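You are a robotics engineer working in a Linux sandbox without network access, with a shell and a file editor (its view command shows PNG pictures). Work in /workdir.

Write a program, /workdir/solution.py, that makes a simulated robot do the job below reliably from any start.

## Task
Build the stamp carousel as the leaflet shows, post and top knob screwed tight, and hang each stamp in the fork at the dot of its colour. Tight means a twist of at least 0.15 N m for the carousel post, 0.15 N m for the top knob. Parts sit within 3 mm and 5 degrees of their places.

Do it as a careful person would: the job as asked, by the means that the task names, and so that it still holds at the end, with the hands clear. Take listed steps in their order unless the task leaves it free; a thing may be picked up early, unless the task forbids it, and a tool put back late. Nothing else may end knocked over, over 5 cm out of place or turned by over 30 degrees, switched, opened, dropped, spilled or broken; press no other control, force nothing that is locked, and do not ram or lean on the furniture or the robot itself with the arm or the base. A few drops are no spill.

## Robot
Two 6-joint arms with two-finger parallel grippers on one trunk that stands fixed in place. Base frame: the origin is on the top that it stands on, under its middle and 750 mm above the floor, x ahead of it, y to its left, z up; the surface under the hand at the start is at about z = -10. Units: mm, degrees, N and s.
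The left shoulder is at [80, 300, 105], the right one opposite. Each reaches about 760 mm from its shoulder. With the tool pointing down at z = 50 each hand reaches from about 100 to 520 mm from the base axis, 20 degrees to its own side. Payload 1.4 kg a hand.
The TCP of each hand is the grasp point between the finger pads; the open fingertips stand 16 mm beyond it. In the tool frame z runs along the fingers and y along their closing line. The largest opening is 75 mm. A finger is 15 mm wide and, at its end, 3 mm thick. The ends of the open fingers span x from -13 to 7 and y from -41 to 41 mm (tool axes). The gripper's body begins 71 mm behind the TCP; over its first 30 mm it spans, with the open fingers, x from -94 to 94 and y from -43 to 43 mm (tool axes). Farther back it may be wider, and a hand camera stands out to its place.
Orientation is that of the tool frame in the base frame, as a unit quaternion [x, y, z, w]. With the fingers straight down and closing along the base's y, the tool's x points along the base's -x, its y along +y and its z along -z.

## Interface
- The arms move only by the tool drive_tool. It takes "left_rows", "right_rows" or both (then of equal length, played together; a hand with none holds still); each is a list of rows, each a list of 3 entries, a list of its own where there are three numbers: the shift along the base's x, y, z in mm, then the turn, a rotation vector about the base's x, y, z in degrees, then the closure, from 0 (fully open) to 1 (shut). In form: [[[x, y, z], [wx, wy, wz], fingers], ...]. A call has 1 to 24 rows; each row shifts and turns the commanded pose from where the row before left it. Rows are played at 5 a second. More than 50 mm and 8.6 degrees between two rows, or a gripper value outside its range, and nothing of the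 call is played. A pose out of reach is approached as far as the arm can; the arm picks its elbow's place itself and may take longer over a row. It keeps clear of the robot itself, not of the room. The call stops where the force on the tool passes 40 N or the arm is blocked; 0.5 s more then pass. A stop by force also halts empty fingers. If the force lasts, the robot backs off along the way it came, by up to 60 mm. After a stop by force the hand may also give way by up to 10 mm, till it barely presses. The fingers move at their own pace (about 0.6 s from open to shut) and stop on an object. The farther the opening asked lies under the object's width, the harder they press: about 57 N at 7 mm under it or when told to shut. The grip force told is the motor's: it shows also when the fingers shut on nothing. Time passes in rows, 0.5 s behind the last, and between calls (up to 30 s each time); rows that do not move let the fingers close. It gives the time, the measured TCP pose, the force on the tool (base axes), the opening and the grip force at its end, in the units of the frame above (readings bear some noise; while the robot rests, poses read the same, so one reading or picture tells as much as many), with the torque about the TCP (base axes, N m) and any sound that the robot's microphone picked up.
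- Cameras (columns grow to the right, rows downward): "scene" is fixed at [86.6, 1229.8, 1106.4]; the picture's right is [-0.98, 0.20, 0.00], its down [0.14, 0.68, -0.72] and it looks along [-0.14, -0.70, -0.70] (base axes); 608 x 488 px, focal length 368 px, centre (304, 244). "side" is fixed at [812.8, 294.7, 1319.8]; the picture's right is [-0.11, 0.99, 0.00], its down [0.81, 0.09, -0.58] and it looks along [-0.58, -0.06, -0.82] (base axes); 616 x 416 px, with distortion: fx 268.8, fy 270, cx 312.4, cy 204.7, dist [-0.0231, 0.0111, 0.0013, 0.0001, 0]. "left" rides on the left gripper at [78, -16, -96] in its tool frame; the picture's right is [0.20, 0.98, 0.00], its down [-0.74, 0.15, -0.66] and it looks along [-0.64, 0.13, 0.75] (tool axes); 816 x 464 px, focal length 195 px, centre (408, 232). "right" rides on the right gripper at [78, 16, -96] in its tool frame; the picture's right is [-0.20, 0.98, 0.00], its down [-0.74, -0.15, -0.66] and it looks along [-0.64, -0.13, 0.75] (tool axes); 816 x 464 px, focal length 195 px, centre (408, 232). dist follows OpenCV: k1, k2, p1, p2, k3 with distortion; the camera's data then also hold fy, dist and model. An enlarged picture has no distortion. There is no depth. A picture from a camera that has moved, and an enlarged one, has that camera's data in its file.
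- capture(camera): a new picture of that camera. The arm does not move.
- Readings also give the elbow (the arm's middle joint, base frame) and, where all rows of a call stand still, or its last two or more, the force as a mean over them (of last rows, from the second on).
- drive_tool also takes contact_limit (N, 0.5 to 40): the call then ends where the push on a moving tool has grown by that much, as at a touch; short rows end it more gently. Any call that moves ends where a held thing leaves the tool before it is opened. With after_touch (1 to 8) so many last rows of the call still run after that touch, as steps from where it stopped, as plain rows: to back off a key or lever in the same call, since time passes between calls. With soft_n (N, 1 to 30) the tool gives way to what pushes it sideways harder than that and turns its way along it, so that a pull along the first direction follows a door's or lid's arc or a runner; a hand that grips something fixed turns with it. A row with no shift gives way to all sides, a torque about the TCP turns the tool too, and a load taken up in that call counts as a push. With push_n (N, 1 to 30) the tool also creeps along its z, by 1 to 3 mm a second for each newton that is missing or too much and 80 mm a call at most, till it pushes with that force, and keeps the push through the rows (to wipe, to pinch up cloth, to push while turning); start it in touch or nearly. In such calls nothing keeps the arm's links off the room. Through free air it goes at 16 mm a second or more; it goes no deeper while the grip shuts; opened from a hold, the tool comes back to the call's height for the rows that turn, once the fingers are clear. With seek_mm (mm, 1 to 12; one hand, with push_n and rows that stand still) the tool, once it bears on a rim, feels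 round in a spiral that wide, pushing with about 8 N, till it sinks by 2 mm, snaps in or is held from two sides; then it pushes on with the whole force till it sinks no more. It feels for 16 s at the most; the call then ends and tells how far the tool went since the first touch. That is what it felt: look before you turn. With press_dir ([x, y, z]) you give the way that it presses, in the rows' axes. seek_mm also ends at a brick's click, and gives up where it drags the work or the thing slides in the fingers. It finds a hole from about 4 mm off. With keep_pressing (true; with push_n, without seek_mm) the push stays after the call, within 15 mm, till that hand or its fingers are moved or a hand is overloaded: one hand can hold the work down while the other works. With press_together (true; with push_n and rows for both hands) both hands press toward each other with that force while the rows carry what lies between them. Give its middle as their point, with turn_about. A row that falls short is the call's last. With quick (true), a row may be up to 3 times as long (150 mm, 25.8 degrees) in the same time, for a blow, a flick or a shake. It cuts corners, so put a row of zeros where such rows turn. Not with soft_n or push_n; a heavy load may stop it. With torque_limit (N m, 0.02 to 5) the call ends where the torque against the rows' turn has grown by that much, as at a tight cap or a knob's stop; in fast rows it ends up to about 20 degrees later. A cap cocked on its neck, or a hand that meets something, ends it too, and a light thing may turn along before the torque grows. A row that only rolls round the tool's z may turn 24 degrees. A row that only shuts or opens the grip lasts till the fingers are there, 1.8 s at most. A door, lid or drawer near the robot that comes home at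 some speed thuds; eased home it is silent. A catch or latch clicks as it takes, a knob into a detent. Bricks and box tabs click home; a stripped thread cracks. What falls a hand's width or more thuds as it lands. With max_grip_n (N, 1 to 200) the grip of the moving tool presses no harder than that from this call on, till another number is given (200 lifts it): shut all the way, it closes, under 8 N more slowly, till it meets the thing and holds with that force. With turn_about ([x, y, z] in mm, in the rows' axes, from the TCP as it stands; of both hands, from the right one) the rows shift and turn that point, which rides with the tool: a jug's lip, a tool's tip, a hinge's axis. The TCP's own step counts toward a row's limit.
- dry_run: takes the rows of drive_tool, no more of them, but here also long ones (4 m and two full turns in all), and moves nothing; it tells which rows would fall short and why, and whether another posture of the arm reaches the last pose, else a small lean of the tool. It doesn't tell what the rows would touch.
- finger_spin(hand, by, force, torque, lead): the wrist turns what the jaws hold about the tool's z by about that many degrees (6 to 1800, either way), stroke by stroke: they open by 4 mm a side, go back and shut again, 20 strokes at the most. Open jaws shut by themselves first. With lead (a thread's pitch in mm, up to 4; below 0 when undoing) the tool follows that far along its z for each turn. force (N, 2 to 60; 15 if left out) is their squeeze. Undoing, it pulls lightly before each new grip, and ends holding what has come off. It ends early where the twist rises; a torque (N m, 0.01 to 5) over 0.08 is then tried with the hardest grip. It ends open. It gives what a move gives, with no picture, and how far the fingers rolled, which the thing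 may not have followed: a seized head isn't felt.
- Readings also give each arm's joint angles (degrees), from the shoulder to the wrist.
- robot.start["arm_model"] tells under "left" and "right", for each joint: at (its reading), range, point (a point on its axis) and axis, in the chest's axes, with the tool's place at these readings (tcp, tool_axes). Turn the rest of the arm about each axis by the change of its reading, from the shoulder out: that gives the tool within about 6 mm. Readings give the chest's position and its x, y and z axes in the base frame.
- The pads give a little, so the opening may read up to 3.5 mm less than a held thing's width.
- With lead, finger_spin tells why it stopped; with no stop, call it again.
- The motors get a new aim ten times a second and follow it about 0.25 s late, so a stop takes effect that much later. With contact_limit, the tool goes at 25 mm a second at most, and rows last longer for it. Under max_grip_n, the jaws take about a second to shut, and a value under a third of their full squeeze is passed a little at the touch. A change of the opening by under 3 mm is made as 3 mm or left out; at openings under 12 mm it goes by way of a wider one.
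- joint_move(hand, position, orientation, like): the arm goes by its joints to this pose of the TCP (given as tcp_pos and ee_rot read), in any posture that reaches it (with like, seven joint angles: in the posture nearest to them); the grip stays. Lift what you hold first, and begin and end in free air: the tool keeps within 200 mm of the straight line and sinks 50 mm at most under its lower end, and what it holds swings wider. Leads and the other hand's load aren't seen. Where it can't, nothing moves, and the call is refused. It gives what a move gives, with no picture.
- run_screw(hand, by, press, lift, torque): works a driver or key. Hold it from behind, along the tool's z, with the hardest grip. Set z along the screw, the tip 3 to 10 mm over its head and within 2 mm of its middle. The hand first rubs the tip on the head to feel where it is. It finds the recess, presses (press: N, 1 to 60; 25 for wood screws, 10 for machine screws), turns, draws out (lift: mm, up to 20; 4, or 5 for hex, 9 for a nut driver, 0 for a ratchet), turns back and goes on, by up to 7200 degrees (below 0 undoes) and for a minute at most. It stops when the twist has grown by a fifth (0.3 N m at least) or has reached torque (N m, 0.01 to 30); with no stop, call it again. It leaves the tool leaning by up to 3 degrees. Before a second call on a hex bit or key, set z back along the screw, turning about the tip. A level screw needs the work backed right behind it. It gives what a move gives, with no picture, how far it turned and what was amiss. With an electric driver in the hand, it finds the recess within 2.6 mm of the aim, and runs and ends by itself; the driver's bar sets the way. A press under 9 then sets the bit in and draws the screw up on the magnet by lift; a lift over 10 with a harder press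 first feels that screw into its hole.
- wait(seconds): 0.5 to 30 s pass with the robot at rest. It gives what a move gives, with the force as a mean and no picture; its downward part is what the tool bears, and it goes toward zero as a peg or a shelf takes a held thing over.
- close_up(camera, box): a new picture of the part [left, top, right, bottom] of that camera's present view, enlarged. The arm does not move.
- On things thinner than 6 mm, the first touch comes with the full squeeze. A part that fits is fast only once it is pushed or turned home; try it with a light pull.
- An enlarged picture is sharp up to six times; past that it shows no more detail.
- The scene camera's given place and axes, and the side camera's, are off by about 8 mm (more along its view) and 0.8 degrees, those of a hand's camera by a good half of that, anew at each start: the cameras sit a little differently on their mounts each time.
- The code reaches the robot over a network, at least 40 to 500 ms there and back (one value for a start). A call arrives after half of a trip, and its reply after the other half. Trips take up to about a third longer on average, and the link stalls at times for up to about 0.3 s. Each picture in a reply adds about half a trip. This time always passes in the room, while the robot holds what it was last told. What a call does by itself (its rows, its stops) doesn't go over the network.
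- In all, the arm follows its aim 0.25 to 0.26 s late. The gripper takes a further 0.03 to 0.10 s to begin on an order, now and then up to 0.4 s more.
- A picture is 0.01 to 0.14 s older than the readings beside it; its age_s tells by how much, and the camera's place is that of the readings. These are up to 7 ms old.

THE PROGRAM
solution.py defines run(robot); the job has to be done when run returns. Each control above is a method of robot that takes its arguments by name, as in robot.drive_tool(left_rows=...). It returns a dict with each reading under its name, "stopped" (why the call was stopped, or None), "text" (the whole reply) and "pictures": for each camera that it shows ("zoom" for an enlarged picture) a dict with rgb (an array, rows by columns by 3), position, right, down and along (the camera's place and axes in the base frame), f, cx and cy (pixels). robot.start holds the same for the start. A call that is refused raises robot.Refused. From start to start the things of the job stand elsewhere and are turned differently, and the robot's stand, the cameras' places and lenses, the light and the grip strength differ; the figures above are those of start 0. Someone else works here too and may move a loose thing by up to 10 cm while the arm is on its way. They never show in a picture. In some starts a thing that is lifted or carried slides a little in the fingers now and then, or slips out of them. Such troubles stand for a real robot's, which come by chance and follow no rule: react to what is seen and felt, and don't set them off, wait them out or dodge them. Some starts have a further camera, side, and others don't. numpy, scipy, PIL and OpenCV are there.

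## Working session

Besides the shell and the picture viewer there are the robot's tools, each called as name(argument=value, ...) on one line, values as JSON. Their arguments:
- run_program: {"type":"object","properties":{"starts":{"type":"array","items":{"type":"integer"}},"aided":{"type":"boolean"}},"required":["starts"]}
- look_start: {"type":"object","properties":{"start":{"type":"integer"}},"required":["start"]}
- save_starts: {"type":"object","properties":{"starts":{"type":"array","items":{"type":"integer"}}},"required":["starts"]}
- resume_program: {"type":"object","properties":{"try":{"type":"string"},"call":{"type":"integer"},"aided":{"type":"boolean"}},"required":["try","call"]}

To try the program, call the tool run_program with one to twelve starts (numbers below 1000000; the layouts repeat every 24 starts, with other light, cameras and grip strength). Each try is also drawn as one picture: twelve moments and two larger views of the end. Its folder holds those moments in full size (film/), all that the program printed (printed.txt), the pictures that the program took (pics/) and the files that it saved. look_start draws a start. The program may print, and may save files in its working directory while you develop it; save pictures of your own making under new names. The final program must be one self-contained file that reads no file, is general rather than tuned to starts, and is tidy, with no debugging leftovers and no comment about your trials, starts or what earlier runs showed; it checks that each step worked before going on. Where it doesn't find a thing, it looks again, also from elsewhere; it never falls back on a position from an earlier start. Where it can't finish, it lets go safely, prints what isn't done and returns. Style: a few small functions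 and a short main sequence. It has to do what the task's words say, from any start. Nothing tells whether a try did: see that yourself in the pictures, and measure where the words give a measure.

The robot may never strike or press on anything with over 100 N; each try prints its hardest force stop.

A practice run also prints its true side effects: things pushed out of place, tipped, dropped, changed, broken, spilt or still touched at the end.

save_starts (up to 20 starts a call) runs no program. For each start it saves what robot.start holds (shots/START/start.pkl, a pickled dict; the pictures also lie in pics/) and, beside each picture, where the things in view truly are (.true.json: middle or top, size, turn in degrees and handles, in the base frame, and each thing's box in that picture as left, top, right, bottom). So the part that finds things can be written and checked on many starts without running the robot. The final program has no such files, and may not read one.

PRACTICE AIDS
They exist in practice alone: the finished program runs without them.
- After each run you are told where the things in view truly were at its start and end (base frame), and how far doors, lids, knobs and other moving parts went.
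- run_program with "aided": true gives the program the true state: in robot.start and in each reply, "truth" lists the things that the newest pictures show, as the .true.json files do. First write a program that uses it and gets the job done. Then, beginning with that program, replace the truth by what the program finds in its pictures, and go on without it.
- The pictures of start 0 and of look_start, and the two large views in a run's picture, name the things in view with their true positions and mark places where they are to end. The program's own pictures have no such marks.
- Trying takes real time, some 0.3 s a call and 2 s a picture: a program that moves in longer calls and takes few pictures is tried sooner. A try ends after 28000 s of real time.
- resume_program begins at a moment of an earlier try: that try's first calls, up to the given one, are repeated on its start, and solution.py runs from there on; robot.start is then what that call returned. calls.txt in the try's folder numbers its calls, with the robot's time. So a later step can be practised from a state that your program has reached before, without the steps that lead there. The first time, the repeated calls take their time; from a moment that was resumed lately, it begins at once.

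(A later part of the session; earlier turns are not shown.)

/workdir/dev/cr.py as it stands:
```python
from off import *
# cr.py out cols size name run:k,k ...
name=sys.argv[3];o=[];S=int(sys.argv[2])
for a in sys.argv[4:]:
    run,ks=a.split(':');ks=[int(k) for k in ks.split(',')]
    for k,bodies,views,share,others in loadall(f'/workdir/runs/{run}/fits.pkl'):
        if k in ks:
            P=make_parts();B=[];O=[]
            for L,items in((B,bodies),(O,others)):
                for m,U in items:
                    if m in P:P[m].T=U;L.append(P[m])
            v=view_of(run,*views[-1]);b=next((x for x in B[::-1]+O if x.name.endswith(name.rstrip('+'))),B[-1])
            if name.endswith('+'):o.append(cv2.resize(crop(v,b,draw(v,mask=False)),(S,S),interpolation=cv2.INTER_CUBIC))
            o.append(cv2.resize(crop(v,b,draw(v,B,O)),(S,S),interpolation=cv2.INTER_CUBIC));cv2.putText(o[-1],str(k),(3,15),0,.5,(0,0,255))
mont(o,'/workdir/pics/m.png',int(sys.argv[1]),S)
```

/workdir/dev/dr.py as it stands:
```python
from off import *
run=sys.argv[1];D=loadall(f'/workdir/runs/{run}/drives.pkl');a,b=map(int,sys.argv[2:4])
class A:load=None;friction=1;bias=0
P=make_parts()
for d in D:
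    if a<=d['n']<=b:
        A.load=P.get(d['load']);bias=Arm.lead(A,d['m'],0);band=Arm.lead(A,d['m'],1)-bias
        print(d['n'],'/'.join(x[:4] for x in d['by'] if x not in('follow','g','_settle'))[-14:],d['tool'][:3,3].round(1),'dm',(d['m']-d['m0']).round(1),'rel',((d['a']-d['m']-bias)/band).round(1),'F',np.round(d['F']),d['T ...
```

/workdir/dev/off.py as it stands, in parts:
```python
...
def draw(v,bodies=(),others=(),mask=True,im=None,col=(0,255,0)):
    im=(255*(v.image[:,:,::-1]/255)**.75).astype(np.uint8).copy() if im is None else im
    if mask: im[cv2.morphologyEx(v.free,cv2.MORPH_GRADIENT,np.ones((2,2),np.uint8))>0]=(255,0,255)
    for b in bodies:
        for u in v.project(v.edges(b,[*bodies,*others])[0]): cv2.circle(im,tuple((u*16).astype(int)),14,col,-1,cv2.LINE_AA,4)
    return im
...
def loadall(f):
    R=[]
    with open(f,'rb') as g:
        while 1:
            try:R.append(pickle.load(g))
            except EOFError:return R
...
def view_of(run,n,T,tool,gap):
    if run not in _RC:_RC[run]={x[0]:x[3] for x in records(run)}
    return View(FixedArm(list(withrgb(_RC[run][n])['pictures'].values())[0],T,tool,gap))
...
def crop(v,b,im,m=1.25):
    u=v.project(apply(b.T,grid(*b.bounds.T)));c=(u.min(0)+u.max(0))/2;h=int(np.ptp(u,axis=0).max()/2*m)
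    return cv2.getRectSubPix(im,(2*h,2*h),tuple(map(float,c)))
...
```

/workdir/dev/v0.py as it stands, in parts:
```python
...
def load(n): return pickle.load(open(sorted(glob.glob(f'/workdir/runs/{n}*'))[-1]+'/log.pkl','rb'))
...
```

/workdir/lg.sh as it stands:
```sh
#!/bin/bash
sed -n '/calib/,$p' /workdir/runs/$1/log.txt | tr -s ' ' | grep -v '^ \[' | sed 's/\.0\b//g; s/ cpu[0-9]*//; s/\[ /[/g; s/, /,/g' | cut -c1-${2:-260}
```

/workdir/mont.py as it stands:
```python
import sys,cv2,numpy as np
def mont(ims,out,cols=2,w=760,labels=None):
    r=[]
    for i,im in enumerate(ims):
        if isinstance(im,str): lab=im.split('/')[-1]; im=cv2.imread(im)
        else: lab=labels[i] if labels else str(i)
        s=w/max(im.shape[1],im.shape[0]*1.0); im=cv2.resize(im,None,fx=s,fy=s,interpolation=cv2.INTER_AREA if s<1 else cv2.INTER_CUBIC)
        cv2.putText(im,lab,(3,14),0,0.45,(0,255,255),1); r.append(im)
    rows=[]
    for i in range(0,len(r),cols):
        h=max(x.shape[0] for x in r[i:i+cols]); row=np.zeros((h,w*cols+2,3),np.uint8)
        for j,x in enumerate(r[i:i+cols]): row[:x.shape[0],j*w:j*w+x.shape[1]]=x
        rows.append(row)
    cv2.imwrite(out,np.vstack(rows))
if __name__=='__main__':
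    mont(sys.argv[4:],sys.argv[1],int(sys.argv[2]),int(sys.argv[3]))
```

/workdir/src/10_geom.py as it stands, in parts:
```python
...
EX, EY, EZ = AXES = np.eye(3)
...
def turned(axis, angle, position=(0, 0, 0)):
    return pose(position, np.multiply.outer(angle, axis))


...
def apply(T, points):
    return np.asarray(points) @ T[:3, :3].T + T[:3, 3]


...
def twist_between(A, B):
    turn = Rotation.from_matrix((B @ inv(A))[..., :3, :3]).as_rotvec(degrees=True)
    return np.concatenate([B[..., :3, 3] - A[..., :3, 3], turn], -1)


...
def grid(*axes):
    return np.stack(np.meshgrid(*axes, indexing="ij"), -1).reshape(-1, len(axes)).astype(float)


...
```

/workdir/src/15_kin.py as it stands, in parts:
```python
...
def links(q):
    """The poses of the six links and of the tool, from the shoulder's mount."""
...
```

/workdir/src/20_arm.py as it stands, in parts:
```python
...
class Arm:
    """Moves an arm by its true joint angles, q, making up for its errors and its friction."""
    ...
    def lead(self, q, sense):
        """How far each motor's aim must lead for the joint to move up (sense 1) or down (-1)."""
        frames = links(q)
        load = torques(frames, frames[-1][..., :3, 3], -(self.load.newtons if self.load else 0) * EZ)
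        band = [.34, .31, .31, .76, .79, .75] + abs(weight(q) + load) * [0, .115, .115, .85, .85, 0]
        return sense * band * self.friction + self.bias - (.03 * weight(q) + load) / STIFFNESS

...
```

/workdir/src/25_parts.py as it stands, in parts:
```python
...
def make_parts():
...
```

run_program(starts=[3,13,18,21,22,2,19], aided=true)

```text
start 3: the program ran to its end; ended at 71 s after 88 calls; force stops 0; side effects: none; picture: runs/020_start3/film.png
truly, at the start (base frame, mm): carousel foot middle [395.0, 155.0, 8.0], turned 43.0 degrees; brass collar middle [455.0, 247.0, 0.0], turned -110.0 degrees; red urgent stamp middle [237.0, -94.0, 32.0], turned -125.0 degrees; blue copy stamp middle [284.0, 76.0, 29.0], turned -156.0 degrees; green paid stamp middle [285.0, -130.0, 32.0], turned -107.0 degrees; yellow draft stamp middle [209.0, 71.0, 32.0], turned -132.0 degrees; purple filed stamp middle [166.0, -61.0, 29.0], turned -164.0 degrees; white sent stamp middle [330.0, -64.0, 32.0], turned -55.0 degrees; orange void stamp middle [131.0, 54.0, 30.0], turned -21.0 degrees; black checked stamp middle [290.0, 13.0, 32.0], turned 57.0 degrees; stamp wheel middle [624.0, 292.0, 12.0], turned -134.0 degrees; nylon spacer middle [447.0, 499.0, -1.0], turned -162.0 degrees; carousel post middle [611.0, 154.0, 53.0], turned -134.0 degrees; top knob middle [403.0, 554.0, 7.0], turned -179.0 degrees; carousel parts board middle [593.0, 297.0, 4.0], turned -134.0 degrees; stamp board middle [251.0, -17.0, -2.0], turned -132.0 degrees
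truly, at the end (base frame, mm): carousel foot middle [395.0, 155.0, 8.0], turned 43.0 degrees; brass collar middle [455.0, 247.0, 0.0], turned -110.0 degrees; red urgent stamp middle [237.0, -94.0, 32.0], turned -125.0 degrees; blue copy stamp middle [284.0, 76.0, 29.0], turned -156.0 degrees; green paid stamp middle [285.0, -130.0, 32.0], turned -107.0 degrees; yellow draft stamp middle [209.0, 71.0, 32.0], turned -132.0 degrees; purple filed stamp middle [166.0, -61.0, 29.0], turned -164.0 degrees; white sent stamp middle [330.0, -64.0, 32.0], turned -55.0 degrees; orange void stamp middle [131.0, 54.0, 30.0], turned -21.0 degrees; black checked stamp middle [290.0, 13.0, 32.0], turned 57.0 degrees; stamp wheel middle [624.0, 292.0, 12.0], turned -134.0 degrees; nylon spacer middle [447.0, 499.0, -1.0], turned -162.0 degrees; carousel post middle [611.0, 154.0, 53.0], turned -134.0 degrees; top knob middle [403.0, 554.0, 7.0], turned -179.0 degrees; stamp board middle [251.0, -17.0, -2.0], turned -132.0 degrees; carousel parts board middle [593.0, 297.0, 4.0], turned -134.0 degrees

start 13: the program ran to its end; ended at 116 s after 96 calls; force stops 0; side effects: none; picture: runs/020_start13/film.png
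truly, at the start (base frame, mm): carousel foot middle [400.0, 151.0, 14.0], turned -143.0 degrees; brass collar middle [503.0, 214.0, 13.0], turned 38.0 degrees; red urgent stamp middle [211.0, -51.0, 38.0], turned -138.0 degrees; blue copy stamp middle [227.0, 44.0, 38.0], turned -138.0 degrees; green paid stamp middle [233.0, -127.0, 38.0], turned 119.0 degrees; yellow draft stamp middle [272.0, 116.0, 30.0], turned 123.0 degrees; purple filed stamp middle [171.0, -7.0, 38.0], turned -138.0 degrees; white sent stamp middle [369.0, -5.0, 11.0], turned -71.0 degrees; orange void stamp middle [130.0, 38.0, 38.0], turned -138.0 degrees; black checked stamp middle [309.0, 70.0, 30.0], turned -155.0 degrees; stamp wheel middle [595.0, 285.0, 17.0], turned -138.0 degrees; nylon spacer middle [481.0, 363.0, 12.0], turned -138.0 degrees; carousel post middle [547.0, 114.0, 12.0], turned 20.0 degrees; top knob middle [465.0, 448.0, 12.0], turned -134.0 degrees; carousel parts board middle [564.0, 293.0, 9.0], turned -138.0 degrees; stamp board middle [219.0, -4.0, 4.0], turned -138.0 degrees
truly, at the end (base frame, mm): carousel foot middle [400.0, 151.0, 14.0], turned -143.0 degrees; brass collar middle [503.0, 214.0, 13.0], turned 38.0 degrees; red urgent stamp middle [211.0, -51.0, 38.0], turned -138.0 degrees; blue copy stamp middle [227.0, 44.0, 38.0], turned -138.0 degrees; green paid stamp middle [233.0, -127.0, 38.0], turned 119.0 degrees; yellow draft stamp middle [272.0, 116.0, 30.0], turned 123.0 degrees; purple filed stamp middle [171.0, -7.0, 38.0], turned -138.0 degrees; white sent stamp middle [369.0, -5.0, 11.0], turned -71.0 degrees; orange void stamp middle [130.0, 38.0, 38.0], turned -138.0 degrees; black checked stamp middle [309.0, 70.0, 30.0], turned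 -155.0 degrees; stamp wheel middle [595.0, 285.0, 17.0], turned -138.0 degrees; nylon spacer middle [481.0, 363.0, 12.0], turned -138.0 degrees; carousel post middle [547.0, 114.0, 12.0], turned 20.0 degrees; top knob middle [465.0, 448.0, 12.0], turned -134.0 degrees; carousel parts board middle [564.0, 293.0, 9.0], turned -138.0 degrees; stamp board middle [219.0, -4.0, 4.0], turned -138.0 degrees

start 18: the program ran to its end; ended at 106 s after 92 calls; force stops 0; side effects: none; picture: runs/020_start18/film.png
truly, at the start (base frame, mm): carousel foot middle [398.0, 145.0, 11.0], turned -131.0 degrees; brass collar middle [422.0, 338.0, 10.0], turned -135.0 degrees; red urgent stamp middle [218.0, -42.0, 35.0], turned -135.0 degrees; blue copy stamp middle [229.0, 54.0, 35.0], turned -135.0 degrees; green paid stamp middle [228.0, -125.0, 31.0], turned 25.0 degrees; yellow draft stamp middle [279.0, 113.0, 27.0], turned -132.0 degrees; purple filed stamp middle [175.0, 0.0, 35.0], turned -135.0 degrees; white sent stamp middle [396.0, -9.0, 27.0], turned -65.0 degrees; orange void stamp middle [80.0, 27.0, 32.0], turned -116.0 degrees; black checked stamp middle [344.0, 51.0, 27.0], turned 140.0 degrees; stamp wheel middle [584.0, 315.0, 14.0], turned -135.0 degrees; nylon spacer middle [560.0, 463.0, 9.0], turned -63.0 degrees; carousel post middle [568.0, 178.0, 55.0], turned -135.0 degrees; top knob middle [410.0, 546.0, 9.0], turned -3.0 degrees; carousel parts board middle [553.0, 320.0, 6.0], turned -135.0 degrees; stamp board middle [224.0, 6.0, 1.0], turned -135.0 degrees
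truly, at the end (base frame, mm): carousel foot middle [398.0, 145.0, 11.0], turned -131.0 degrees; brass collar middle [422.0, 338.0, 10.0], turned -135.0 degrees; red urgent stamp middle [218.0, -42.0, 35.0], turned -135.0 degrees; blue copy stamp middle [229.0, 54.0, 35.0], turned -135.0 degrees; green paid stamp middle [228.0, -125.0, 31.0], turned 25.0 degrees; yellow draft stamp middle [279.0, 113.0, 27.0], turned -132.0 degrees; purple filed stamp middle [175.0, 0.0, 35.0], turned -135.0 degrees; white sent stamp middle [396.0, -9.0, 27.0], turned -65.0 degrees; orange void stamp middle [80.0, 27.0, 32.0], turned -116.0 degrees; black checked stamp middle [344.0, 51.0, 27.0], turned 140.0 degrees; stamp wheel middle [584.0, 315.0, 14.0], turned -135.0 degrees; nylon spacer middle [560.0, 463.0, 9.0], turned -63.0 degrees; carousel post middle [568.0, 178.0, 55.0], turned -135.0 degrees; top knob middle [410.0, 546.0, 9.0], turned -3.0 degrees; carousel parts board middle [553.0, 320.0, 6.0], turned -135.0 degrees; stamp board middle [224.0, 6.0, 1.0], turned -135.0 degrees

start 21: the program ran to its end; ended at 69 s after 92 calls; force stops 0; side effects: none; picture: runs/020_start21/film.png
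truly, at the start (base frame, mm): carousel foot middle [383.0, 155.0, 13.0], turned -128.0 degrees; brass collar middle [426.0, 265.0, 5.0], turned 16.0 degrees; red urgent stamp middle [197.0, -118.0, 10.0], turned 157.0 degrees; blue copy stamp middle [325.0, 60.0, 29.0], turned -140.0 degrees; green paid stamp middle [263.0, -121.0, 37.0], turned -147.0 degrees; yellow draft stamp middle [222.0, 43.0, 37.0], turned -51.0 degrees; purple filed stamp middle [196.0, -9.0, 37.0], turned -137.0 degrees; white sent stamp middle [397.0, 7.0, 29.0], turned 163.0 degrees; orange void stamp middle [156.0, 36.0, 37.0], turned -137.0 degrees; black checked stamp middle [293.0, -1.0, 37.0], turned -137.0 degrees; stamp wheel middle [617.0, 288.0, 17.0], turned -137.0 degrees; nylon spacer middle [481.0, 487.0, 4.0], turned -33.0 degrees; carousel post middle [596.0, 152.0, 58.0], turned -137.0 degrees; top knob middle [598.0, 452.0, 20.0], turned 130.0 degrees; carousel parts board middle [587.0, 295.0, 9.0], turned -137.0 degrees; stamp board middle [244.0, -5.0, 3.0], turned -137.0 degrees
truly, at the end (base frame, mm): carousel foot middle [383.0, 155.0, 13.0], turned -128.0 degrees; brass collar middle [426.0, 265.0, 5.0], turned 16.0 degrees; red urgent stamp middle [197.0, -118.0, 10.0], turned 157.0 degrees; blue copy stamp middle [325.0, 60.0, 29.0], turned -140.0 degrees; green paid stamp middle [263.0, -121.0, 37.0], turned -147.0 degrees; yellow draft stamp middle [222.0, 43.0, 37.0], turned -51.0 degrees; purple filed stamp middle [196.0, -9.0, 37.0], turned -137.0 degrees; white sent stamp middle [397.0, 7.0, 29.0], turned 163.0 degrees; orange void stamp middle [156.0, 36.0, 37.0], turned -137.0 degrees; black checked stamp middle [293.0, -1.0, 37.0], turned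 -137.0 degrees; stamp wheel middle [617.0, 288.0, 17.0], turned -137.0 degrees; nylon spacer middle [481.0, 487.0, 4.0], turned -33.0 degrees; carousel post middle [596.0, 152.0, 58.0], turned -137.0 degrees; top knob middle [598.0, 452.0, 20.0], turned 130.0 degrees; stamp board middle [244.0, -5.0, 3.0], turned -137.0 degrees; carousel parts board middle [587.0, 295.0, 9.0], turned -137.0 degrees

start 22: the program ran to its end; ended at 78 s after 94 calls; force stops 0; side effects: none; picture: runs/020_start22/film.png
truly, at the start (base frame, mm): carousel foot middle [425.0, 148.0, 4.0], turned 130.0 degrees; brass collar middle [490.0, 236.0, 1.0], turned -115.0 degrees; red urgent stamp middle [232.0, -39.0, 28.0], turned -139.0 degrees; blue copy stamp middle [303.0, 123.0, 20.0], turned 40.0 degrees; green paid stamp middle [223.0, -146.0, 1.0], turned -33.0 degrees; yellow draft stamp middle [220.0, 83.0, 28.0], turned 23.0 degrees; purple filed stamp middle [173.0, -21.0, 28.0], turned 62.0 degrees; white sent stamp middle [317.0, -28.0, 28.0], turned 172.0 degrees; orange void stamp middle [55.0, 120.0, 20.0], turned -34.0 degrees; black checked stamp middle [346.0, 68.0, 20.0], turned -176.0 degrees; stamp wheel middle [631.0, 286.0, 8.0], turned -139.0 degrees; nylon spacer middle [491.0, 496.0, -5.0], turned 64.0 degrees; carousel post middle [605.0, 150.0, 49.0], turned -139.0 degrees; top knob middle [548.0, 380.0, 11.0], turned 133.0 degrees; carousel parts board middle [600.0, 294.0, 0.0], turned -139.0 degrees; stamp board middle [241.0, 9.0, -6.0], turned -139.0 degrees
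truly, at the end (base frame, mm): carousel foot middle [425.0, 148.0, 4.0], turned 130.0 degrees; brass collar middle [490.0, 236.0, 1.0], turned -115.0 degrees; red urgent stamp middle [232.0, -39.0, 28.0], turned -139.0 degrees; blue copy stamp middle [303.0, 123.0, 20.0], turned 40.0 degrees; green paid stamp middle [223.0, -146.0, 1.0], turned -33.0 degrees; yellow draft stamp middle [220.0, 83.0, 28.0], turned 23.0 degrees; purple filed stamp middle [173.0, -21.0, 28.0], turned 62.0 degrees; white sent stamp middle [317.0, -28.0, 28.0], turned 172.0 degrees; orange void stamp middle [55.0, 120.0, 20.0], turned -34.0 degrees; black checked stamp middle [346.0, 68.0, 20.0], turned -176.0 degrees; stamp wheel middle [631.0, 286.0, 8.0], turned -139.0 degrees; nylon spacer middle [491.0, 496.0, -5.0], turned 64.0 degrees; carousel post middle [605.0, 150.0, 49.0], turned -139.0 degrees; top knob middle [548.0, 380.0, 11.0], turned 133.0 degrees; stamp board middle [241.0, 9.0, -6.0], turned -139.0 degrees; carousel parts board middle [600.0, 294.0, 0.0], turned -139.0 degrees

start 2: the program ran to its end; ended at 210 s after 143 calls; force stops 0; side effects: none; picture: runs/020_start2/film.png
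truly, at the start (base frame, mm): carousel foot middle [408.0, -111.0, 6.0], turned 75.0 degrees; brass collar middle [408.0, -2.0, -2.0], turned 70.0 degrees; red urgent stamp middle [402.0, -340.0, 30.0], turned -86.0 degrees; blue copy stamp middle [346.0, -268.0, 30.0], turned -112.0 degrees; green paid stamp middle [462.0, -336.0, 30.0], turned -86.0 degrees; yellow draft stamp middle [277.0, -272.0, 30.0], turned -86.0 degrees; purple filed stamp middle [386.0, -414.0, 4.0], turned 46.0 degrees; white sent stamp middle [457.0, -260.0, 30.0], turned -86.0 degrees; orange void stamp middle [174.0, -396.0, 22.0], turned -151.0 degrees; black checked stamp middle [397.0, -264.0, 30.0], turned -86.0 degrees; stamp wheel middle [374.0, 170.0, 10.0], turned -86.0 degrees; nylon spacer middle [77.0, 155.0, -3.0], turned -94.0 degrees; carousel post middle [507.0, 32.0, 1.0], turned -20.0 degrees; top knob middle [167.0, 253.0, 5.0], turned 65.0 degrees; stamp board middle [369.0, -304.0, -4.0], turned -86.0 degrees; carousel parts board middle [349.0, 151.0, 2.0], turned -86.0 degrees
truly, at the end (base frame, mm): carousel foot middle [408.0, -111.0, 6.0], turned 75.0 degrees; brass collar middle [408.0, -2.0, -2.0], turned 70.0 degrees; red urgent stamp middle [402.0, -340.0, 30.0], turned -86.0 degrees; blue copy stamp middle [346.0, -268.0, 30.0], turned -112.0 degrees; green paid stamp middle [462.0, -336.0, 30.0], turned -86.0 degrees; yellow draft stamp middle [277.0, -272.0, 30.0], turned -86.0 degrees; purple filed stamp middle [386.0, -414.0, 4.0], turned 46.0 degrees; white sent stamp middle [457.0, -260.0, 30.0], turned -86.0 degrees; orange void stamp middle [174.0, -396.0, 22.0], turned -151.0 degrees; black checked stamp middle [397.0, -264.0, 30.0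], turned -86.0 degrees; stamp wheel middle [374.0, 170.0, 10.0], turned -86.0 degrees; nylon spacer middle [77.0, 155.0, -3.0], turned -94.0 degrees; carousel post middle [507.0, 32.0, 1.0], turned -20.0 degrees; top knob middle [167.0, 253.0, 5.0], turned 65.0 degrees; stamp board middle [369.0, -304.0, -4.0], turned -86.0 degrees; carousel parts board middle [349.0, 151.0, 2.0], turned -86.0 degrees

start 19: the program ran to its end; ended at 185 s after 151 calls; force stops 0; side effects: none; picture: runs/020_start19/film.png
truly, at the start (base frame, mm): carousel foot middle [255.0, -125.0, 6.0], turned 123.0 degrees; brass collar middle [162.0, 61.0, 5.0], turned -92.0 degrees; red urgent stamp middle [319.0, -400.0, 22.0], turned 4.0 degrees; blue copy stamp middle [263.0, -287.0, 30.0], turned -27.0 degrees; green paid stamp middle [364.0, -348.0, 30.0], turned -85.0 degrees; yellow draft stamp middle [178.0, -287.0, 30.0], turned -85.0 degrees; purple filed stamp middle [244.0, -358.0, 30.0], turned -85.0 degrees; white sent stamp middle [381.0, -245.0, 30.0], turned 77.0 degrees; orange void stamp middle [204.0, -447.0, 3.0], turned -161.0 degrees; black checked stamp middle [322.0, -253.0, 30.0], turned 21.0 degrees; stamp wheel middle [296.0, 155.0, 9.0], turned -92.0 degrees; nylon spacer middle [157.0, 149.0, 4.0], turned -39.0 degrees; carousel post middle [379.0, 44.0, 50.0], turned -92.0 degrees; top knob middle [147.0, 228.0, 12.0], turned 127.0 degrees; stamp board middle [271.0, -317.0, -4.0], turned -85.0 degrees; carousel parts board middle [270.0, 137.0, 1.0], turned -92.0 degrees
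truly, at the end (base frame, mm): carousel foot middle [255.0, -125.0, 6.0], turned 123.0 degrees; brass collar middle [162.0, 61.0, 5.0], turned -92.0 degrees; red urgent stamp middle [319.0, -400.0, 22.0], turned 4.0 degrees; blue copy stamp middle [263.0, -287.0, 30.0], turned -27.0 degrees; green paid stamp middle [364.0, -348.0, 30.0], turned -85.0 degrees; yellow draft stamp middle [178.0, -287.0, 30.0], turned -85.0 degrees; purple filed stamp middle [244.0, -358.0, 30.0], turned -85.0 degrees; white sent stamp middle [381.0, -245.0, 30.0], turned 77.0 degrees; orange void stamp middle [204.0, -447.0, 3.0], turned -161.0 degrees; black checked stamp middle [322.0, -253.0, 30.0], turned 21.0 degrees; stamp wheel middle [296.0, 155.0, 9.0], turned -92.0 degrees; nylon spacer middle [157.0, 149.0, 4.0], turned -39.0 degrees; carousel post middle [379.0, 44.0, 50.0], turned -92.0 degrees; top knob middle [147.0, 228.0, 12.0], turned 127.0 degrees; stamp board middle [271.0, -317.0, -4.0], turned -85.0 degrees; carousel parts board middle [270.0, 137.0, 1.0], turned -92.0 degrees
```

```bash
cd /workdir/dev && cat >> off.py <<'E'
def zooms(run,name):
    D=pickle.load(open(f'/workdir/runs/{run}/out.pkl','rb'));V=[]
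    for n,arm,v in D['views']:
        if n==name:V.append(view_of(run,*v));V[-1].image*=D['balance'][arm];V[-1].arm.name=arm
    t=D['truth'].get(name)
    if t:
        t['at']=apply(D['G'],t['centre']);t['T']=D['G']@turned(EZ,t['yaw'],(*t['centre'][:2],t['foot_top_z'][0]))
    return V,t
E
python - <<'E'
from off import *
o=[]
for n in('red stamp','knob','collar','spacer'):
    V,t=zooms('020_start18',n);print(n,{k:v for k,v in t.items() if k in('size','foot_top_z','tilt')})
for run,n in(('020_start18','white stamp'),('020_start18','yellow stamp')):
    V,t=zooms(run,n);b=make_parts()[n];b.T=t['T']
    for v in V[:5]:o.append(cv2.resize(crop(v,b,draw(v,mask=False),1.1),(330,330),interpolation=cv2.INTER_CUBIC))
for k in (40,42,43):o.append(cv2.resize(cv2.imread(glob.glob(f'/workdir/runs/019_start8/fits/0{k}a*')[0])[:,176:640],(330,330)))
for k in (47,48):o.append(cv2.resize(cv2.imread(glob.glob(f'/workdir/runs/019_start16/fits/0{k}a*')[0])[:,176:640],(330,330)))
mont(o,'/workdir/pics/m.png',5,330)
E
```

```text
red stamp {'size': [40.0, 23.0, 60.0], 'tilt': 0, 'foot_top_z': [5.0, 65.0]}
knob {'size': [30.0, 30.0, 25.0], 'tilt': 0, 'foot_top_z': [-3.0, 22.0]}
collar {'size': [24.0, 24.0, 11.0], 'tilt': 0, 'foot_top_z': [5.0, 16.0]}
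spacer {'size': [22.0, 22.0, 9.0], 'tilt': 0, 'foot_top_z': [5.0, 14.0]}
```

View /workdir/pics/m.png

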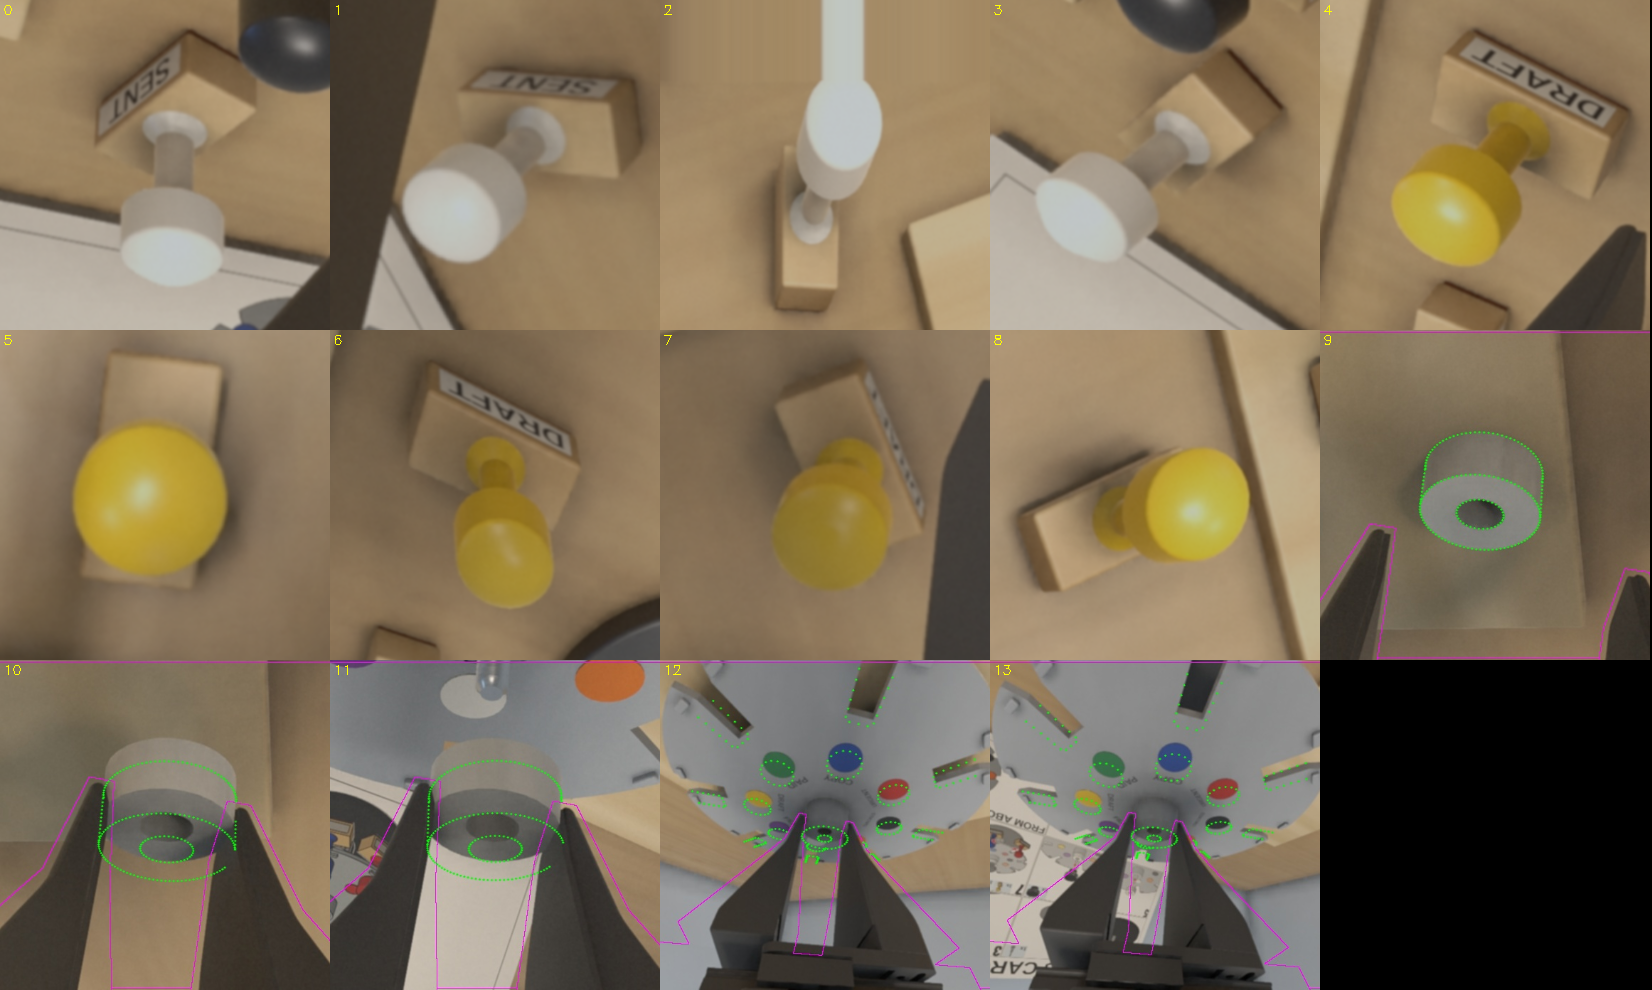

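```bash
cd /workdir && ./lg.sh 019_start16 150 | sed 's/ [0-9]*s\]/]/' | grep -B9 'did pick wheel'; cd dev; python dr.py 019_start8 179 185; python dr.py 019_start16 189 197; python dr.py 019_start8 60 108 | grep -v grip | cut -c1-12,13- | awk '{print $1,$2,$(NF-1),$NF}' | tr '\n' ';'
```

```text
[189] fit#44 black stamp 0.51 at [224.5 186.8 1.2] lean 0.4 moved [-0. -0.1 0.1 0.4 -0. 0. ] err [1. -1. 1.] y1 t0
[189] did set_aside black stamp:[212,186,25] y-31 t0
[189] grasp left 24 225 cost 17
[191] fit#45 wheel 0.94 at [575.1 279.8 7.4] lean 0.5 moved [0.1 -0.5 -0.6 -0.4 0.3 0.1] err [0. -0. -0.] y-0 t0
[191] fit#46 wheel 0.94 at [575.1 279.8 7.4] lean 0.4 moved [0. 0. -0. -0.4 0.3 0. ] err [0. -0. -0.] y-0 t0
[192] rock settle [561.1 281.3 60.5] [1.8 -0. 2.5 -0.1 -0.3 0. ] [-5. 1. -2.] 43.5
[193] rock settle [559.2 280.9 58.5] [-0.1 -0.5 0.5 -0. 0.2 -0.1] [-2. 1. -0.] 43.5
[195] rock reach_for [571.7 280.7 35.5] [0.6 0.5 4.2 -0.1 -0.4 0.1] [-5. -1. -1.] 43.5
[198] fit#47 wheel 0.16 at [573.3 280.1 37.6] lean 1.6 moved [-0.5 0.3 0.7 -0.6 0. 0.4] err [1. -1. 6.] y0 t1
[198] did pick wheel:[562,276,36] y-140 t1
179 pick/reac/trav [419.9 478.4  50. ] dm [ 45.1  25.2  -8.6 -25.9   1.2   2.2] rel [ 0.2  0.3  1.5 -0.7  0.6  0.9] F [ 0. -0.  3.] 0.05 39.4
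181 sett/_roc/rock [421.5 472.5  49.9] dm [-0.6 -0.1  0.1  0.2 -0.6 -0.4] rel [ 0.3 -0.2  0.1  0.   0.2 -0.1] F [-1.  0. -1.] -0.03 39.4
182 reac/line/thro [431.  479.6  31.6] dm [ 0.3  3.2  0.1 -4.   0.1  0.2] rel [ 0.8  0.6  1.4 -0.6  1.2 -0.2] F [2. 0. 3.] -0.09 39.4
183 reac/_roc/rock [431.9 478.7  30. ] dm [-0.2  0.   0.4 -0.6  0.2 -0.3] rel [ 0.5  0.3 -0.   0.2 -0.1  0.2] F [2. 1. 1.] 0.0 39.4
184 fetc/pick/grip [431.5 479.5  29.8] dm [ 0.   0.1 -0.1  0.2 -0.1 -0. ] rel [ 0.5  0.2  0.1  0.1 -0.   0.2] F [-4. -2. -2.] 0.01 20.2
185 pick/line/thro [430.2 479.2  55.5] dm [-0.  -2.  -3.4  5.4 -0.   0. ] rel [-0.3 -0.8 -1.6  1.1  0.3 -0.5] F [ 0. -1. -4.] 0.05 20.2
190 pick/reac/trav [562.8 284.4  59.4] dm [ 33.   54.2 -58.5 -12.7  -1.9   6.8] rel [-0.2  0.3  0.3 -1.1 -0.3  0.6] F [-11.  -0.  -2.] 0.12 43.5
192 sett/_roc/rock [560.9 282.   60.5] dm [-0.2 -0.3  0.2  0.3 -0.1 -0.4] rel [-0.5 -0.   0.7 -0.2  0.2 -0.2] F [-5.  1. -2.] -0.04 43.5
193 sett/_roc/rock [559.1 281.   58.5] dm [-0.1  0.2  0.   0.4 -0.   0.1] rel [-0.4 -0.2  1.  -0.6  0.2 -0.3] F [-2.  1. -0.] 0.03 43.5
194 reac/line/thro [571.  280.2  35.8] dm [-0.   3.1 -0.  -3.7  0.  -0. ] rel [-0.5  0.6  1.9 -1.2  0.6 -1. ] F [-1.  0.  2.] -0.08 43.5
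195 reac/_roc/rock [571.5 281.2  35.5] dm [ 0.1  0.   0.1 -0.2  0.  -0.1] rel [-0.7  0.2  0.8 -0.4  0.2 -0.1] F [-5. -1. -1.] 0.02 43.5
196 fetc/pick/grip [571.7 280.6  35.5] dm [ 0.   0.   0.  -0.  -0.2 -0. ] rel [-0.8  0.2  0.8 -0.4  0.5 -0.1] F [-5.  1.  0.] -0.01 27.3
197 pick/line/thro [569.9 280.5  60.9] dm [ 0.   0.1 -6.2  6.9 -0.1 -0. ] rel [-0.6 -1.1  0.1 -0.1  0.4 -0.4] F [-3.  1. -6.] -0.01 27.3
60 reac/_roc/rock -0.09 32.3;63 scre/thro 0.13 15.7;65 scre/thro -0.11 29.7;66 scre/_roc/rock -0.04 29.7;69 scre/thro 0.14 15.6;71 scre/thro -0.11 29.6;72 scre/_roc/rock -0.01 29.6;75 scre/thro 0.12 15.4;77 scre/thro -0.1 30.4;78 scre/_roc/rock 0.03 30.4;81 scre/thro 0.13 15.5;83 scre/thro -0.1 30.5;84 scre/_roc/rock -0.05 30.5;87 scre/thro 0.13 15.5;89 scre/thro -0.11 29.5;90 scre/_roc/rock -0.04 29.5;93 scre/thro 0.11 15.6;95 scre/thro -0.13 29.6;96 scre/_roc/rock -0.02 29.6;99 scre/thro 0.1 15.6;101 scre/thro 0.09 15.0;103 scre/thro -0.09 30.0;104 scre/_roc/rock 0.01 30.0;107 scre/thro 0.18 15.6;
```

```bash
cd /workdir/dev && cat > d1.py <<'E'
from off import *
class A:load=None;friction=1;bias=0
P=make_parts()
for run in sys.argv[1:]:
  D=loadall(f'/workdir/runs/{run}/drives.pkl')
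  for arm in('left','right'):
    rows={}
    for d in D:
        if d['arm']!=arm or 'lower' in d['by'] or 'grip' in d['by']:continue
        kind='rock' if 'rock' in d['by'] else 'trav' if 'travel' in d['by'] else 'line' if 'line' in d['by'] else None
        if not kind:continue
        A.load=P.get(d['load']);bias=Arm.lead(A,d['m'],0);band=Arm.lead(A,d['m'],1)-bias;rel=(d['a']-d['m']-bias)/band;dm=d['m']-d['m0']
        for j in range(6):
            if kind=='rock':rows.setdefault((kind,0),[[] for _ in range(6)])[j].append(rel[j])
            elif abs(dm[j])>(2 if kind=='trav' else .8):rows.setdefault((kind,int(np.sign(dm[j]))),[[] for _ in range(6)])[j].append(rel[j])
    for k in sorted(rows):
        if max(map(len,rows[k]))>2:print(run[-2:],arm[0],k,' '.join(f'{np.median(x):5.2f}±{np.std(x):.1f}' if len(x)>1 else '    -    ' for x in rows[k]))
E
python d1.py 019_start5 019_start8 019_start16 020_start{3,13,18,21,22}
```

```text
t5 l ('trav', -1) -2.14±0.8 -1.11±0.4     -     -0.69±0.1 -0.79±0.1 -0.91±0.4
t5 l ('trav', 1)  1.56±1.5  0.72±0.2  1.36±0.5  0.59±0.2  0.93±0.1  0.67±0.3
t5 r ('line', -1)     -     -0.91±0.3 -1.79±0.6 -0.18±0.4     -     -0.77±0.0
t5 r ('line', 1)     -      0.81±0.3  0.64±0.6  1.03±0.3     -      1.30±0.0
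t5 r ('rock', 0)  0.82±0.6 -0.09±0.2 -0.54±0.6  0.46±0.3  0.08±0.2  0.08±0.2
t5 r ('trav', -1) -1.26±1.2 -0.96±0.7 -1.73±1.3 -0.43±0.6 -0.77±0.2 -1.02±0.3
t5 r ('trav', 1)  0.85±1.0  0.87±0.2  0.99±0.7  0.59±0.5  0.80±0.1  0.94±0.4
t8 l ('line', -1)     -     -1.10±0.3 -1.14±0.4 -0.47±0.3     -         -    
t8 l ('line', 1)     -      0.68±0.2  1.06±0.2  0.93±0.3     -      1.22±0.3
t8 l ('rock', 0)  0.66±0.5 -0.27±0.3 -0.07±0.2  0.24±0.2 -0.03±0.1  0.12±0.2
t8 l ('trav', -1) -1.00±0.4 -0.54±0.5 -0.66±1.0 -0.75±0.3 -1.02±0.1 -1.13±0.3
t8 l ('trav', 1)  0.90±0.5  0.79±0.2  0.77±0.4  0.78±0.6  1.01±0.1  1.25±0.2
16 l ('line', -1)     -     -1.32±0.2 -0.45±0.6 -1.12±0.3     -         -    
16 l ('line', 1)  1.33±0.3  0.90±0.2  1.35±0.4  0.30±0.4     -      0.75±0.1
16 l ('rock', 0) -0.32±0.4 -0.02±0.2  0.22±0.3 -0.32±0.2  0.17±0.1 -0.11±0.3
16 l ('trav', -1) -1.23±0.4 -0.67±0.3 -0.66±1.0 -0.65±0.4 -0.75±0.1 -0.74±0.5
16 l ('trav', 1)  0.63±1.1  0.79±0.2  1.14±0.4  0.49±0.7  0.76±0.1  0.80±0.3
t3 l ('trav', -1) -1.67±1.1 -1.00±0.4 -1.02±0.4 -0.82±0.3 -0.95±0.1 -0.95±0.4
t3 l ('trav', 1)  1.06±0.5  0.90±0.2  1.39±0.3  0.61±0.3  0.89±0.2  0.72±0.2
13 l ('trav', -1) -1.37±0.4 -0.94±0.3 -1.01±0.5 -0.68±0.2 -0.84±0.1 -1.22±0.3
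13 l ('trav', 1)  1.48±0.5  0.76±0.3  0.97±0.5  0.74±0.3  0.80±0.1  0.97±0.2
18 l ('trav', -1) -0.97±0.4 -1.21±0.3 -0.57±0.2 -1.03±0.3 -0.82±0.1 -0.75±0.3
18 l ('trav', 1)  0.96±0.7  0.68±0.2  1.31±0.6  0.77±0.3  0.87±0.1  1.03±0.3
21 l ('trav', -1) -0.73±0.6 -1.08±0.3 -1.30±0.4 -1.04±0.2 -0.90±0.2 -1.05±0.3
21 l ('trav', 1)  0.84±0.4  1.13±0.2  1.31±0.2  0.70±0.3  0.92±0.1  1.29±0.3
22 l ('trav', -1) -1.09±0.2 -0.98±0.2 -1.17±0.1 -0.74±0.2 -0.76±0.1 -0.89±0.1
22 l ('trav', 1)  1.21±0.3  0.88±0.1  1.09±0.2  0.81±0.1  0.85±0.1  1.04±0.2
```

```bash
cd /workdir/dev && cat > d2.py <<'E'
from off import *
import matplotlib;matplotlib.use('Agg');import matplotlib.pyplot as plt
class A:load=None;friction=1;bias=0
P=make_parts();fig,ax=plt.subplots(3,len(sys.argv)-1,figsize=(18,9))
for i,run in enumerate(sys.argv[1:]):
    X=[]
    for d in loadall(f'/workdir/runs/{run}/drives.pkl'):
        if 'rock' in d['by'] and 'lower' not in d['by']:
            A.load=P.get(d['load']);b=Arm.lead(A,d['m'],0)
            X.append(np.r_[d['n'],twist_between(links(d['a']-b)[-1],links(d['m'])[-1]),d['F']])
    X=np.array(X)
    for k in range(3):ax[k,i].plot(X[:,0],X[:,1+3*k:4+3*k],'.-');ax[k,i].grid()
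plt.tight_layout();plt.savefig('/workdir/pics/m.png',dpi=80)
E
python d2.py 019_start5 019_start8 019_start16 || echo nompl
```

```text
nomplTraceback (most recent call last):
  File "/workdir/dev/d2.py", line 2, in <module>
    import matplotlib;matplotlib.use('Agg');import matplotlib.pyplot as plt
    ^^^^^^^^^^^^^^^^^
ModuleNotFoundError: No module named 'matplotlib'
```

View /workdir/pics/m.png

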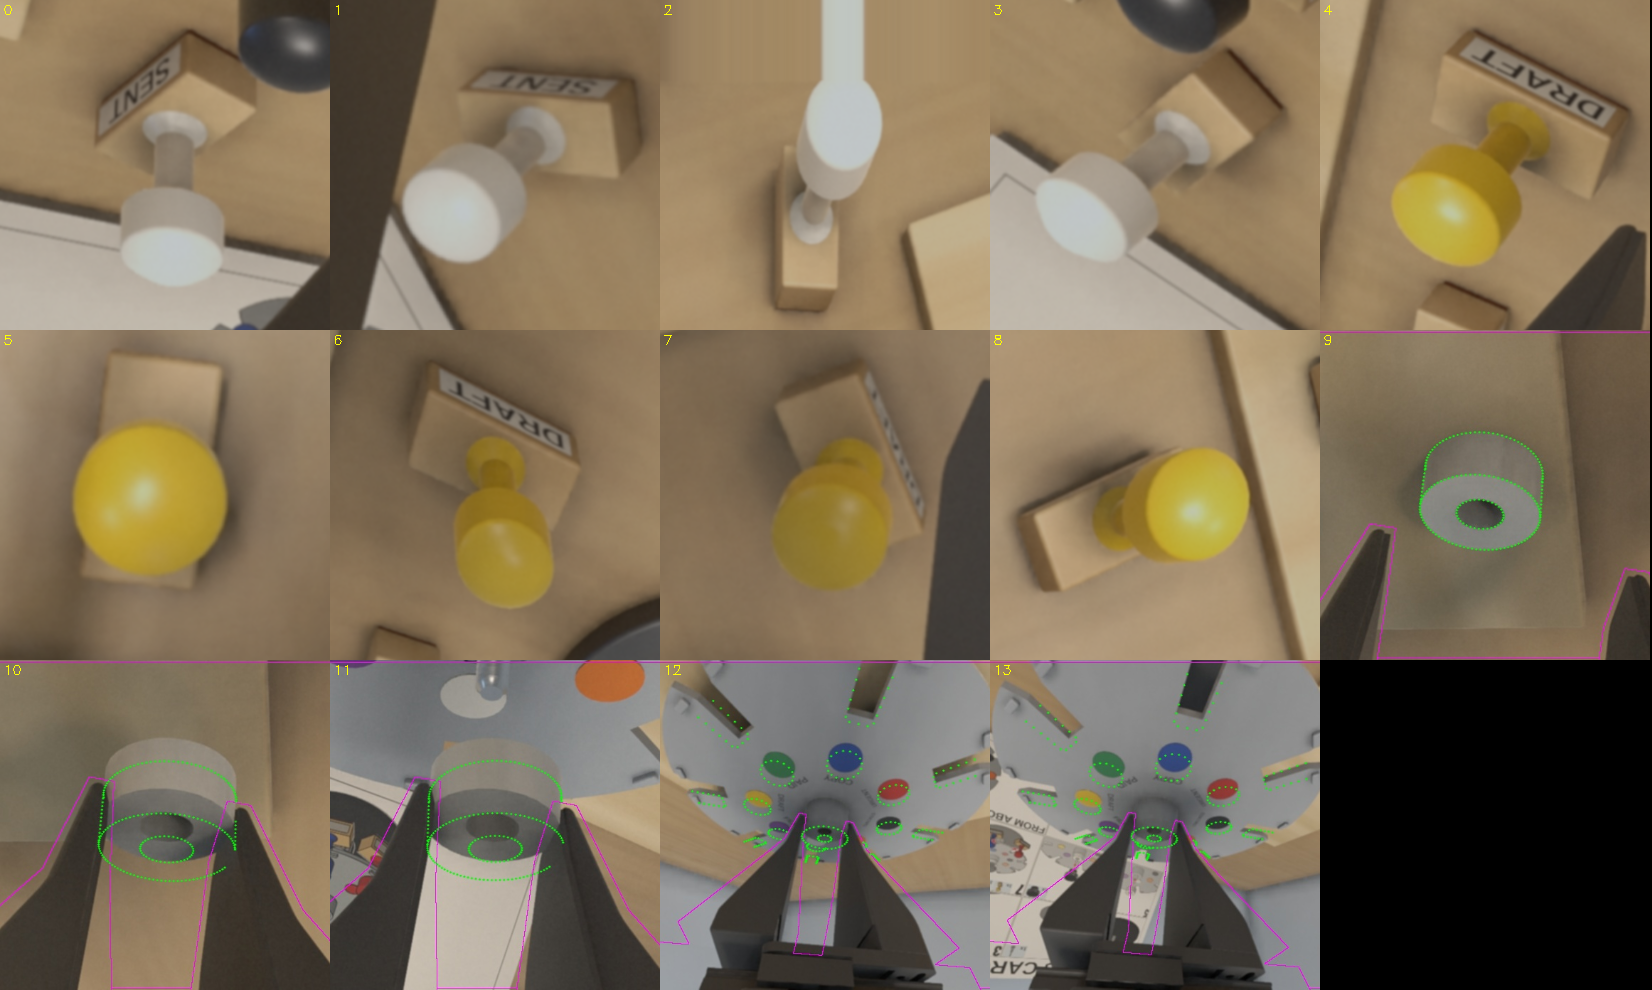

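```bash
cd /workdir/dev && cat > d2.py <<'E'
from off import *
class A:load=None;friction=1;bias=0
P=make_parts()
for i,run in enumerate(sys.argv[1:]):
    s=''
    for d in loadall(f'/workdir/runs/{run}/drives.pkl'):
        if 'rock' in d['by'] and 'lower' not in d['by']:
            A.load=P.get(d['load']);b=Arm.lead(A,d['m'],0);e=twist_between(links(d['a']-b)[-1],links(d['m'])[-1])
            s+=f"{d['n']}:{e[0]:.0f},{e[1]:.0f},{e[2]:.0f} ".replace('-0','0')
    print(s)
E
python d2.py 019_start5 019_start8 019_start16; grep -c joint_move ../runs/019_start{5,8,16}/calls.txt; grep TEXT ../runs/019_start{5,8,16}/log.txt | cut -c1-200 | head
```

```text
69:0,0,-2 71:1,0,0 78:2,1,2 79:0,0,0 83:2,2,1 93:0,1,0 95:0,0,-2 101:1,1,0 107:0,0,-1 113:1,0,-2 119:1,0,-1 125:1,0,0 131:1,0,-2 139:3,0,-1 151:3,-1,0 163:2,-1,-2 175:3,0,-2 176:2,-1,-2 178:3,-2,-2 184:2,-1,-3 185:1,-1,-3 189:3,-2,-5 190:2,-2,-4 206:0,-1,-3 208:1,-2,-3 215:0,-2,-5 216:0,-2,-4 225:1,-2,-4 227:0,-2,-2 233:0,-3,-4 234:0,-2,-5 235:1,-3,-6 238:1,-3,-7 239:0,-3,-6 254:0,-3,-4 256:0,-3,-3 262:0,-3,-3 263:1,-2,-2 267:2,-2,-3 278:0,-2,-4 279:0,-3,-4 280:0,-3,-4 282:1,-2,-1 288:0,-2,-4 289:1,-2,-4 293:1,-2,-2 300:1,-2,-3 307:0,-3,-3 314:1,-3,-4 
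35:1,0,-2 37:1,-1,1 43:-1,-1,-3 44:0,-1,-1 48:1,0,0 58:0,1,0 60:-1,0,0 66:1,0,0 72:1,-1,0 78:0,-1,0 84:2,-1,-1 90:-1,-1,-2 96:0,-2,-1 104:1,-1,-2 117:2,-2,1 118:1,-2,-1 120:1,-2,-1 126:1,-3,-2 127:1,-2,-1 131:2,-3,-1 147:1,-2,0 149:1,-2,-2 155:1,-2,-2 156:0,-1,-4 157:2,-2,-3 160:1,-1,-3 166:-1,-1,-3 167:1,-1,0 168:-1,-2,-2 181:1,-1,-1 183:2,0,3 190:1,-2,0 194:1,-1,0 200:2,-1,-1 206:-1,-3,-1 207:1,-1,0 214:1,-2,-3 215:1,-1,-3 216:0,-2,-3 
37:0,0,-1 39:0,0,5 45:-1,0,-1 49:-1,-1,1 56:-1,0,0 64:-1,0,0 74:-1,1,-3 75:-1,0,-3 77:1,-2,2 82:-1,0,0 87:0,-1,0 92:0,0,1 97:-1,0,1 102:0,-1,1 107:0,0,1 112:0,0,1 117:1,-1,1 124:1,0,1 135:0,0,1 144:0,0,1 145:1,0,1 147:1,0,1 154:2,0,1 158:1,0,0 174:2,1,3 175:2,1,2 177:0,1,2 184:1,1,1 192:2,1,3 193:1,1,2 195:2,1,6 201:0,1,-4 202:0,1,-4 203:0,2,-4 206:0,2,-2 211:-1,2,0 212:-1,2,0 213:-1,2,0 221:0,1,0 226:0,2,-2 
../runs/019_start5/calls.txt:2
../runs/019_start8/calls.txt:1
../runs/019_start16/calls.txt:1
```

```bash
cd /workdir/dev && python - <<'E'
from off import *
class A:load=None;friction=1;bias=0
P=make_parts()
for run,arm in(('019_start5','right'),('019_start8','left')):
    R=loadall(f'/workdir/runs/{run}/rec.pkl');acc=np.zeros(3);s=''
    for n,name,kw,r in R:
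        if arm+'_rows' in kw:
            x=np.array([w[0] for w in kw[arm+'_rows']]);acc+=(x.round(1)-x).sum(0)
        if n%40==0:s+=f'{n}:{acc.round(1)} '
    print(s)
    X=np.array([np.r_[d['n'],twist_between(links(d['a']-Arm.lead(A,d['m'],0))[-1],links(d['m'])[-1]),d['F']] for d in loadall(f'/workdir/runs/{run}/drives.pkl') if 'rock' in d['by'] and 'lower' not in d['by'] and d['load'] not in('wheel','post')])
    for c in np.array_split(X,5):print(c.mean(0))
    o='left' if arm=='right' else 'right';print([r[o+'_tcp_pos'] for n,_,_,r in R[70::50] if o+'_tcp_pos' in r],[r['chest position'] for n,_,_,r in R[70::50] if o+'_tcp_pos' in r])
E
```

```text
0:[0. 0. 0.] 40:[ 0.1  0.  -0. ] 80:[0.3 0.8 0. ] 120:[ 1.2  0.1 -0.8] 160:[ 2. -1. -2.] 200:[ 1.4 -1.5 -2.5] 240:[ 0.9 -1.7 -3. ] 280:[ 0.  -2.4 -3.2] 
[99.22  0.38  0.27 -0.89 -0.02  0.01 -0.14  0.06  0.2  -0.68]
[162.12   2.25  -0.86  -1.92  -0.    -0.12  -0.23   0.04   0.29  -0.43]
[204.25   1.17  -1.71  -4.08  -0.22   0.07  -0.29   0.01   0.54  -0.6 ]
[260.75   0.42  -2.66  -3.35  -0.14  -0.06  -0.23   0.16   0.15  -0.59]
[294.12   0.39  -2.49  -3.63  -0.27   0.14  -0.2    0.19   0.49  -0.86]
[[310.4, 299.1, 202.6], [310.4, 299.3, 202.6], [310.4, 299.4, 202.5], [310.4, 299.5, 202.4], [310.3, 299.6, 202.1]] [[-0.1, 0.1, 105.1], [-0.1, 0.1, 105.1], [-0.1, 0.1, 105.1], [-0.1, 0.1, 105.1], [-0.1, 0.1, 105.1]]
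0:[0. 0. 0.] 40:[-0.2 -0.6  0. ] 80:[ 0.8 -0.7 -0.6] 120:[ 1.7 -1.5 -0.6] 160:[ 1.7 -1.5 -1.2] 200:[ 0.9 -1.2 -1.8] 
[54.67  0.31 -0.26 -0.3  -0.01 -0.06  0.05  0.38  0.08 -0.23]
[94.83  0.56 -1.11 -0.81 -0.    0.04 -0.28  0.72  0.28 -0.77]
[128.17   0.97  -2.28  -1.3    0.03   0.06  -0.24  -0.5   -0.15  -1.33]
[182.83   1.15  -1.05  -0.56   0.    -0.13  -0.09  -0.3    0.77  -1.02]
[211.6   -0.26  -1.62  -2.93   0.07   0.25  -0.23  -0.7    0.26  -1.18]
[[309.2, -293.5, 179.5], [309.2, -293.5, 179.5], [309.2, -293.5, 179.5], [309.2, -293.5, 179.5]] [[-0.1, 0.3, 104.9], [-0.1, 0.3, 104.9], [-0.1, 0.3, 104.9], [-0.1, 0.3, 104.9]]
```

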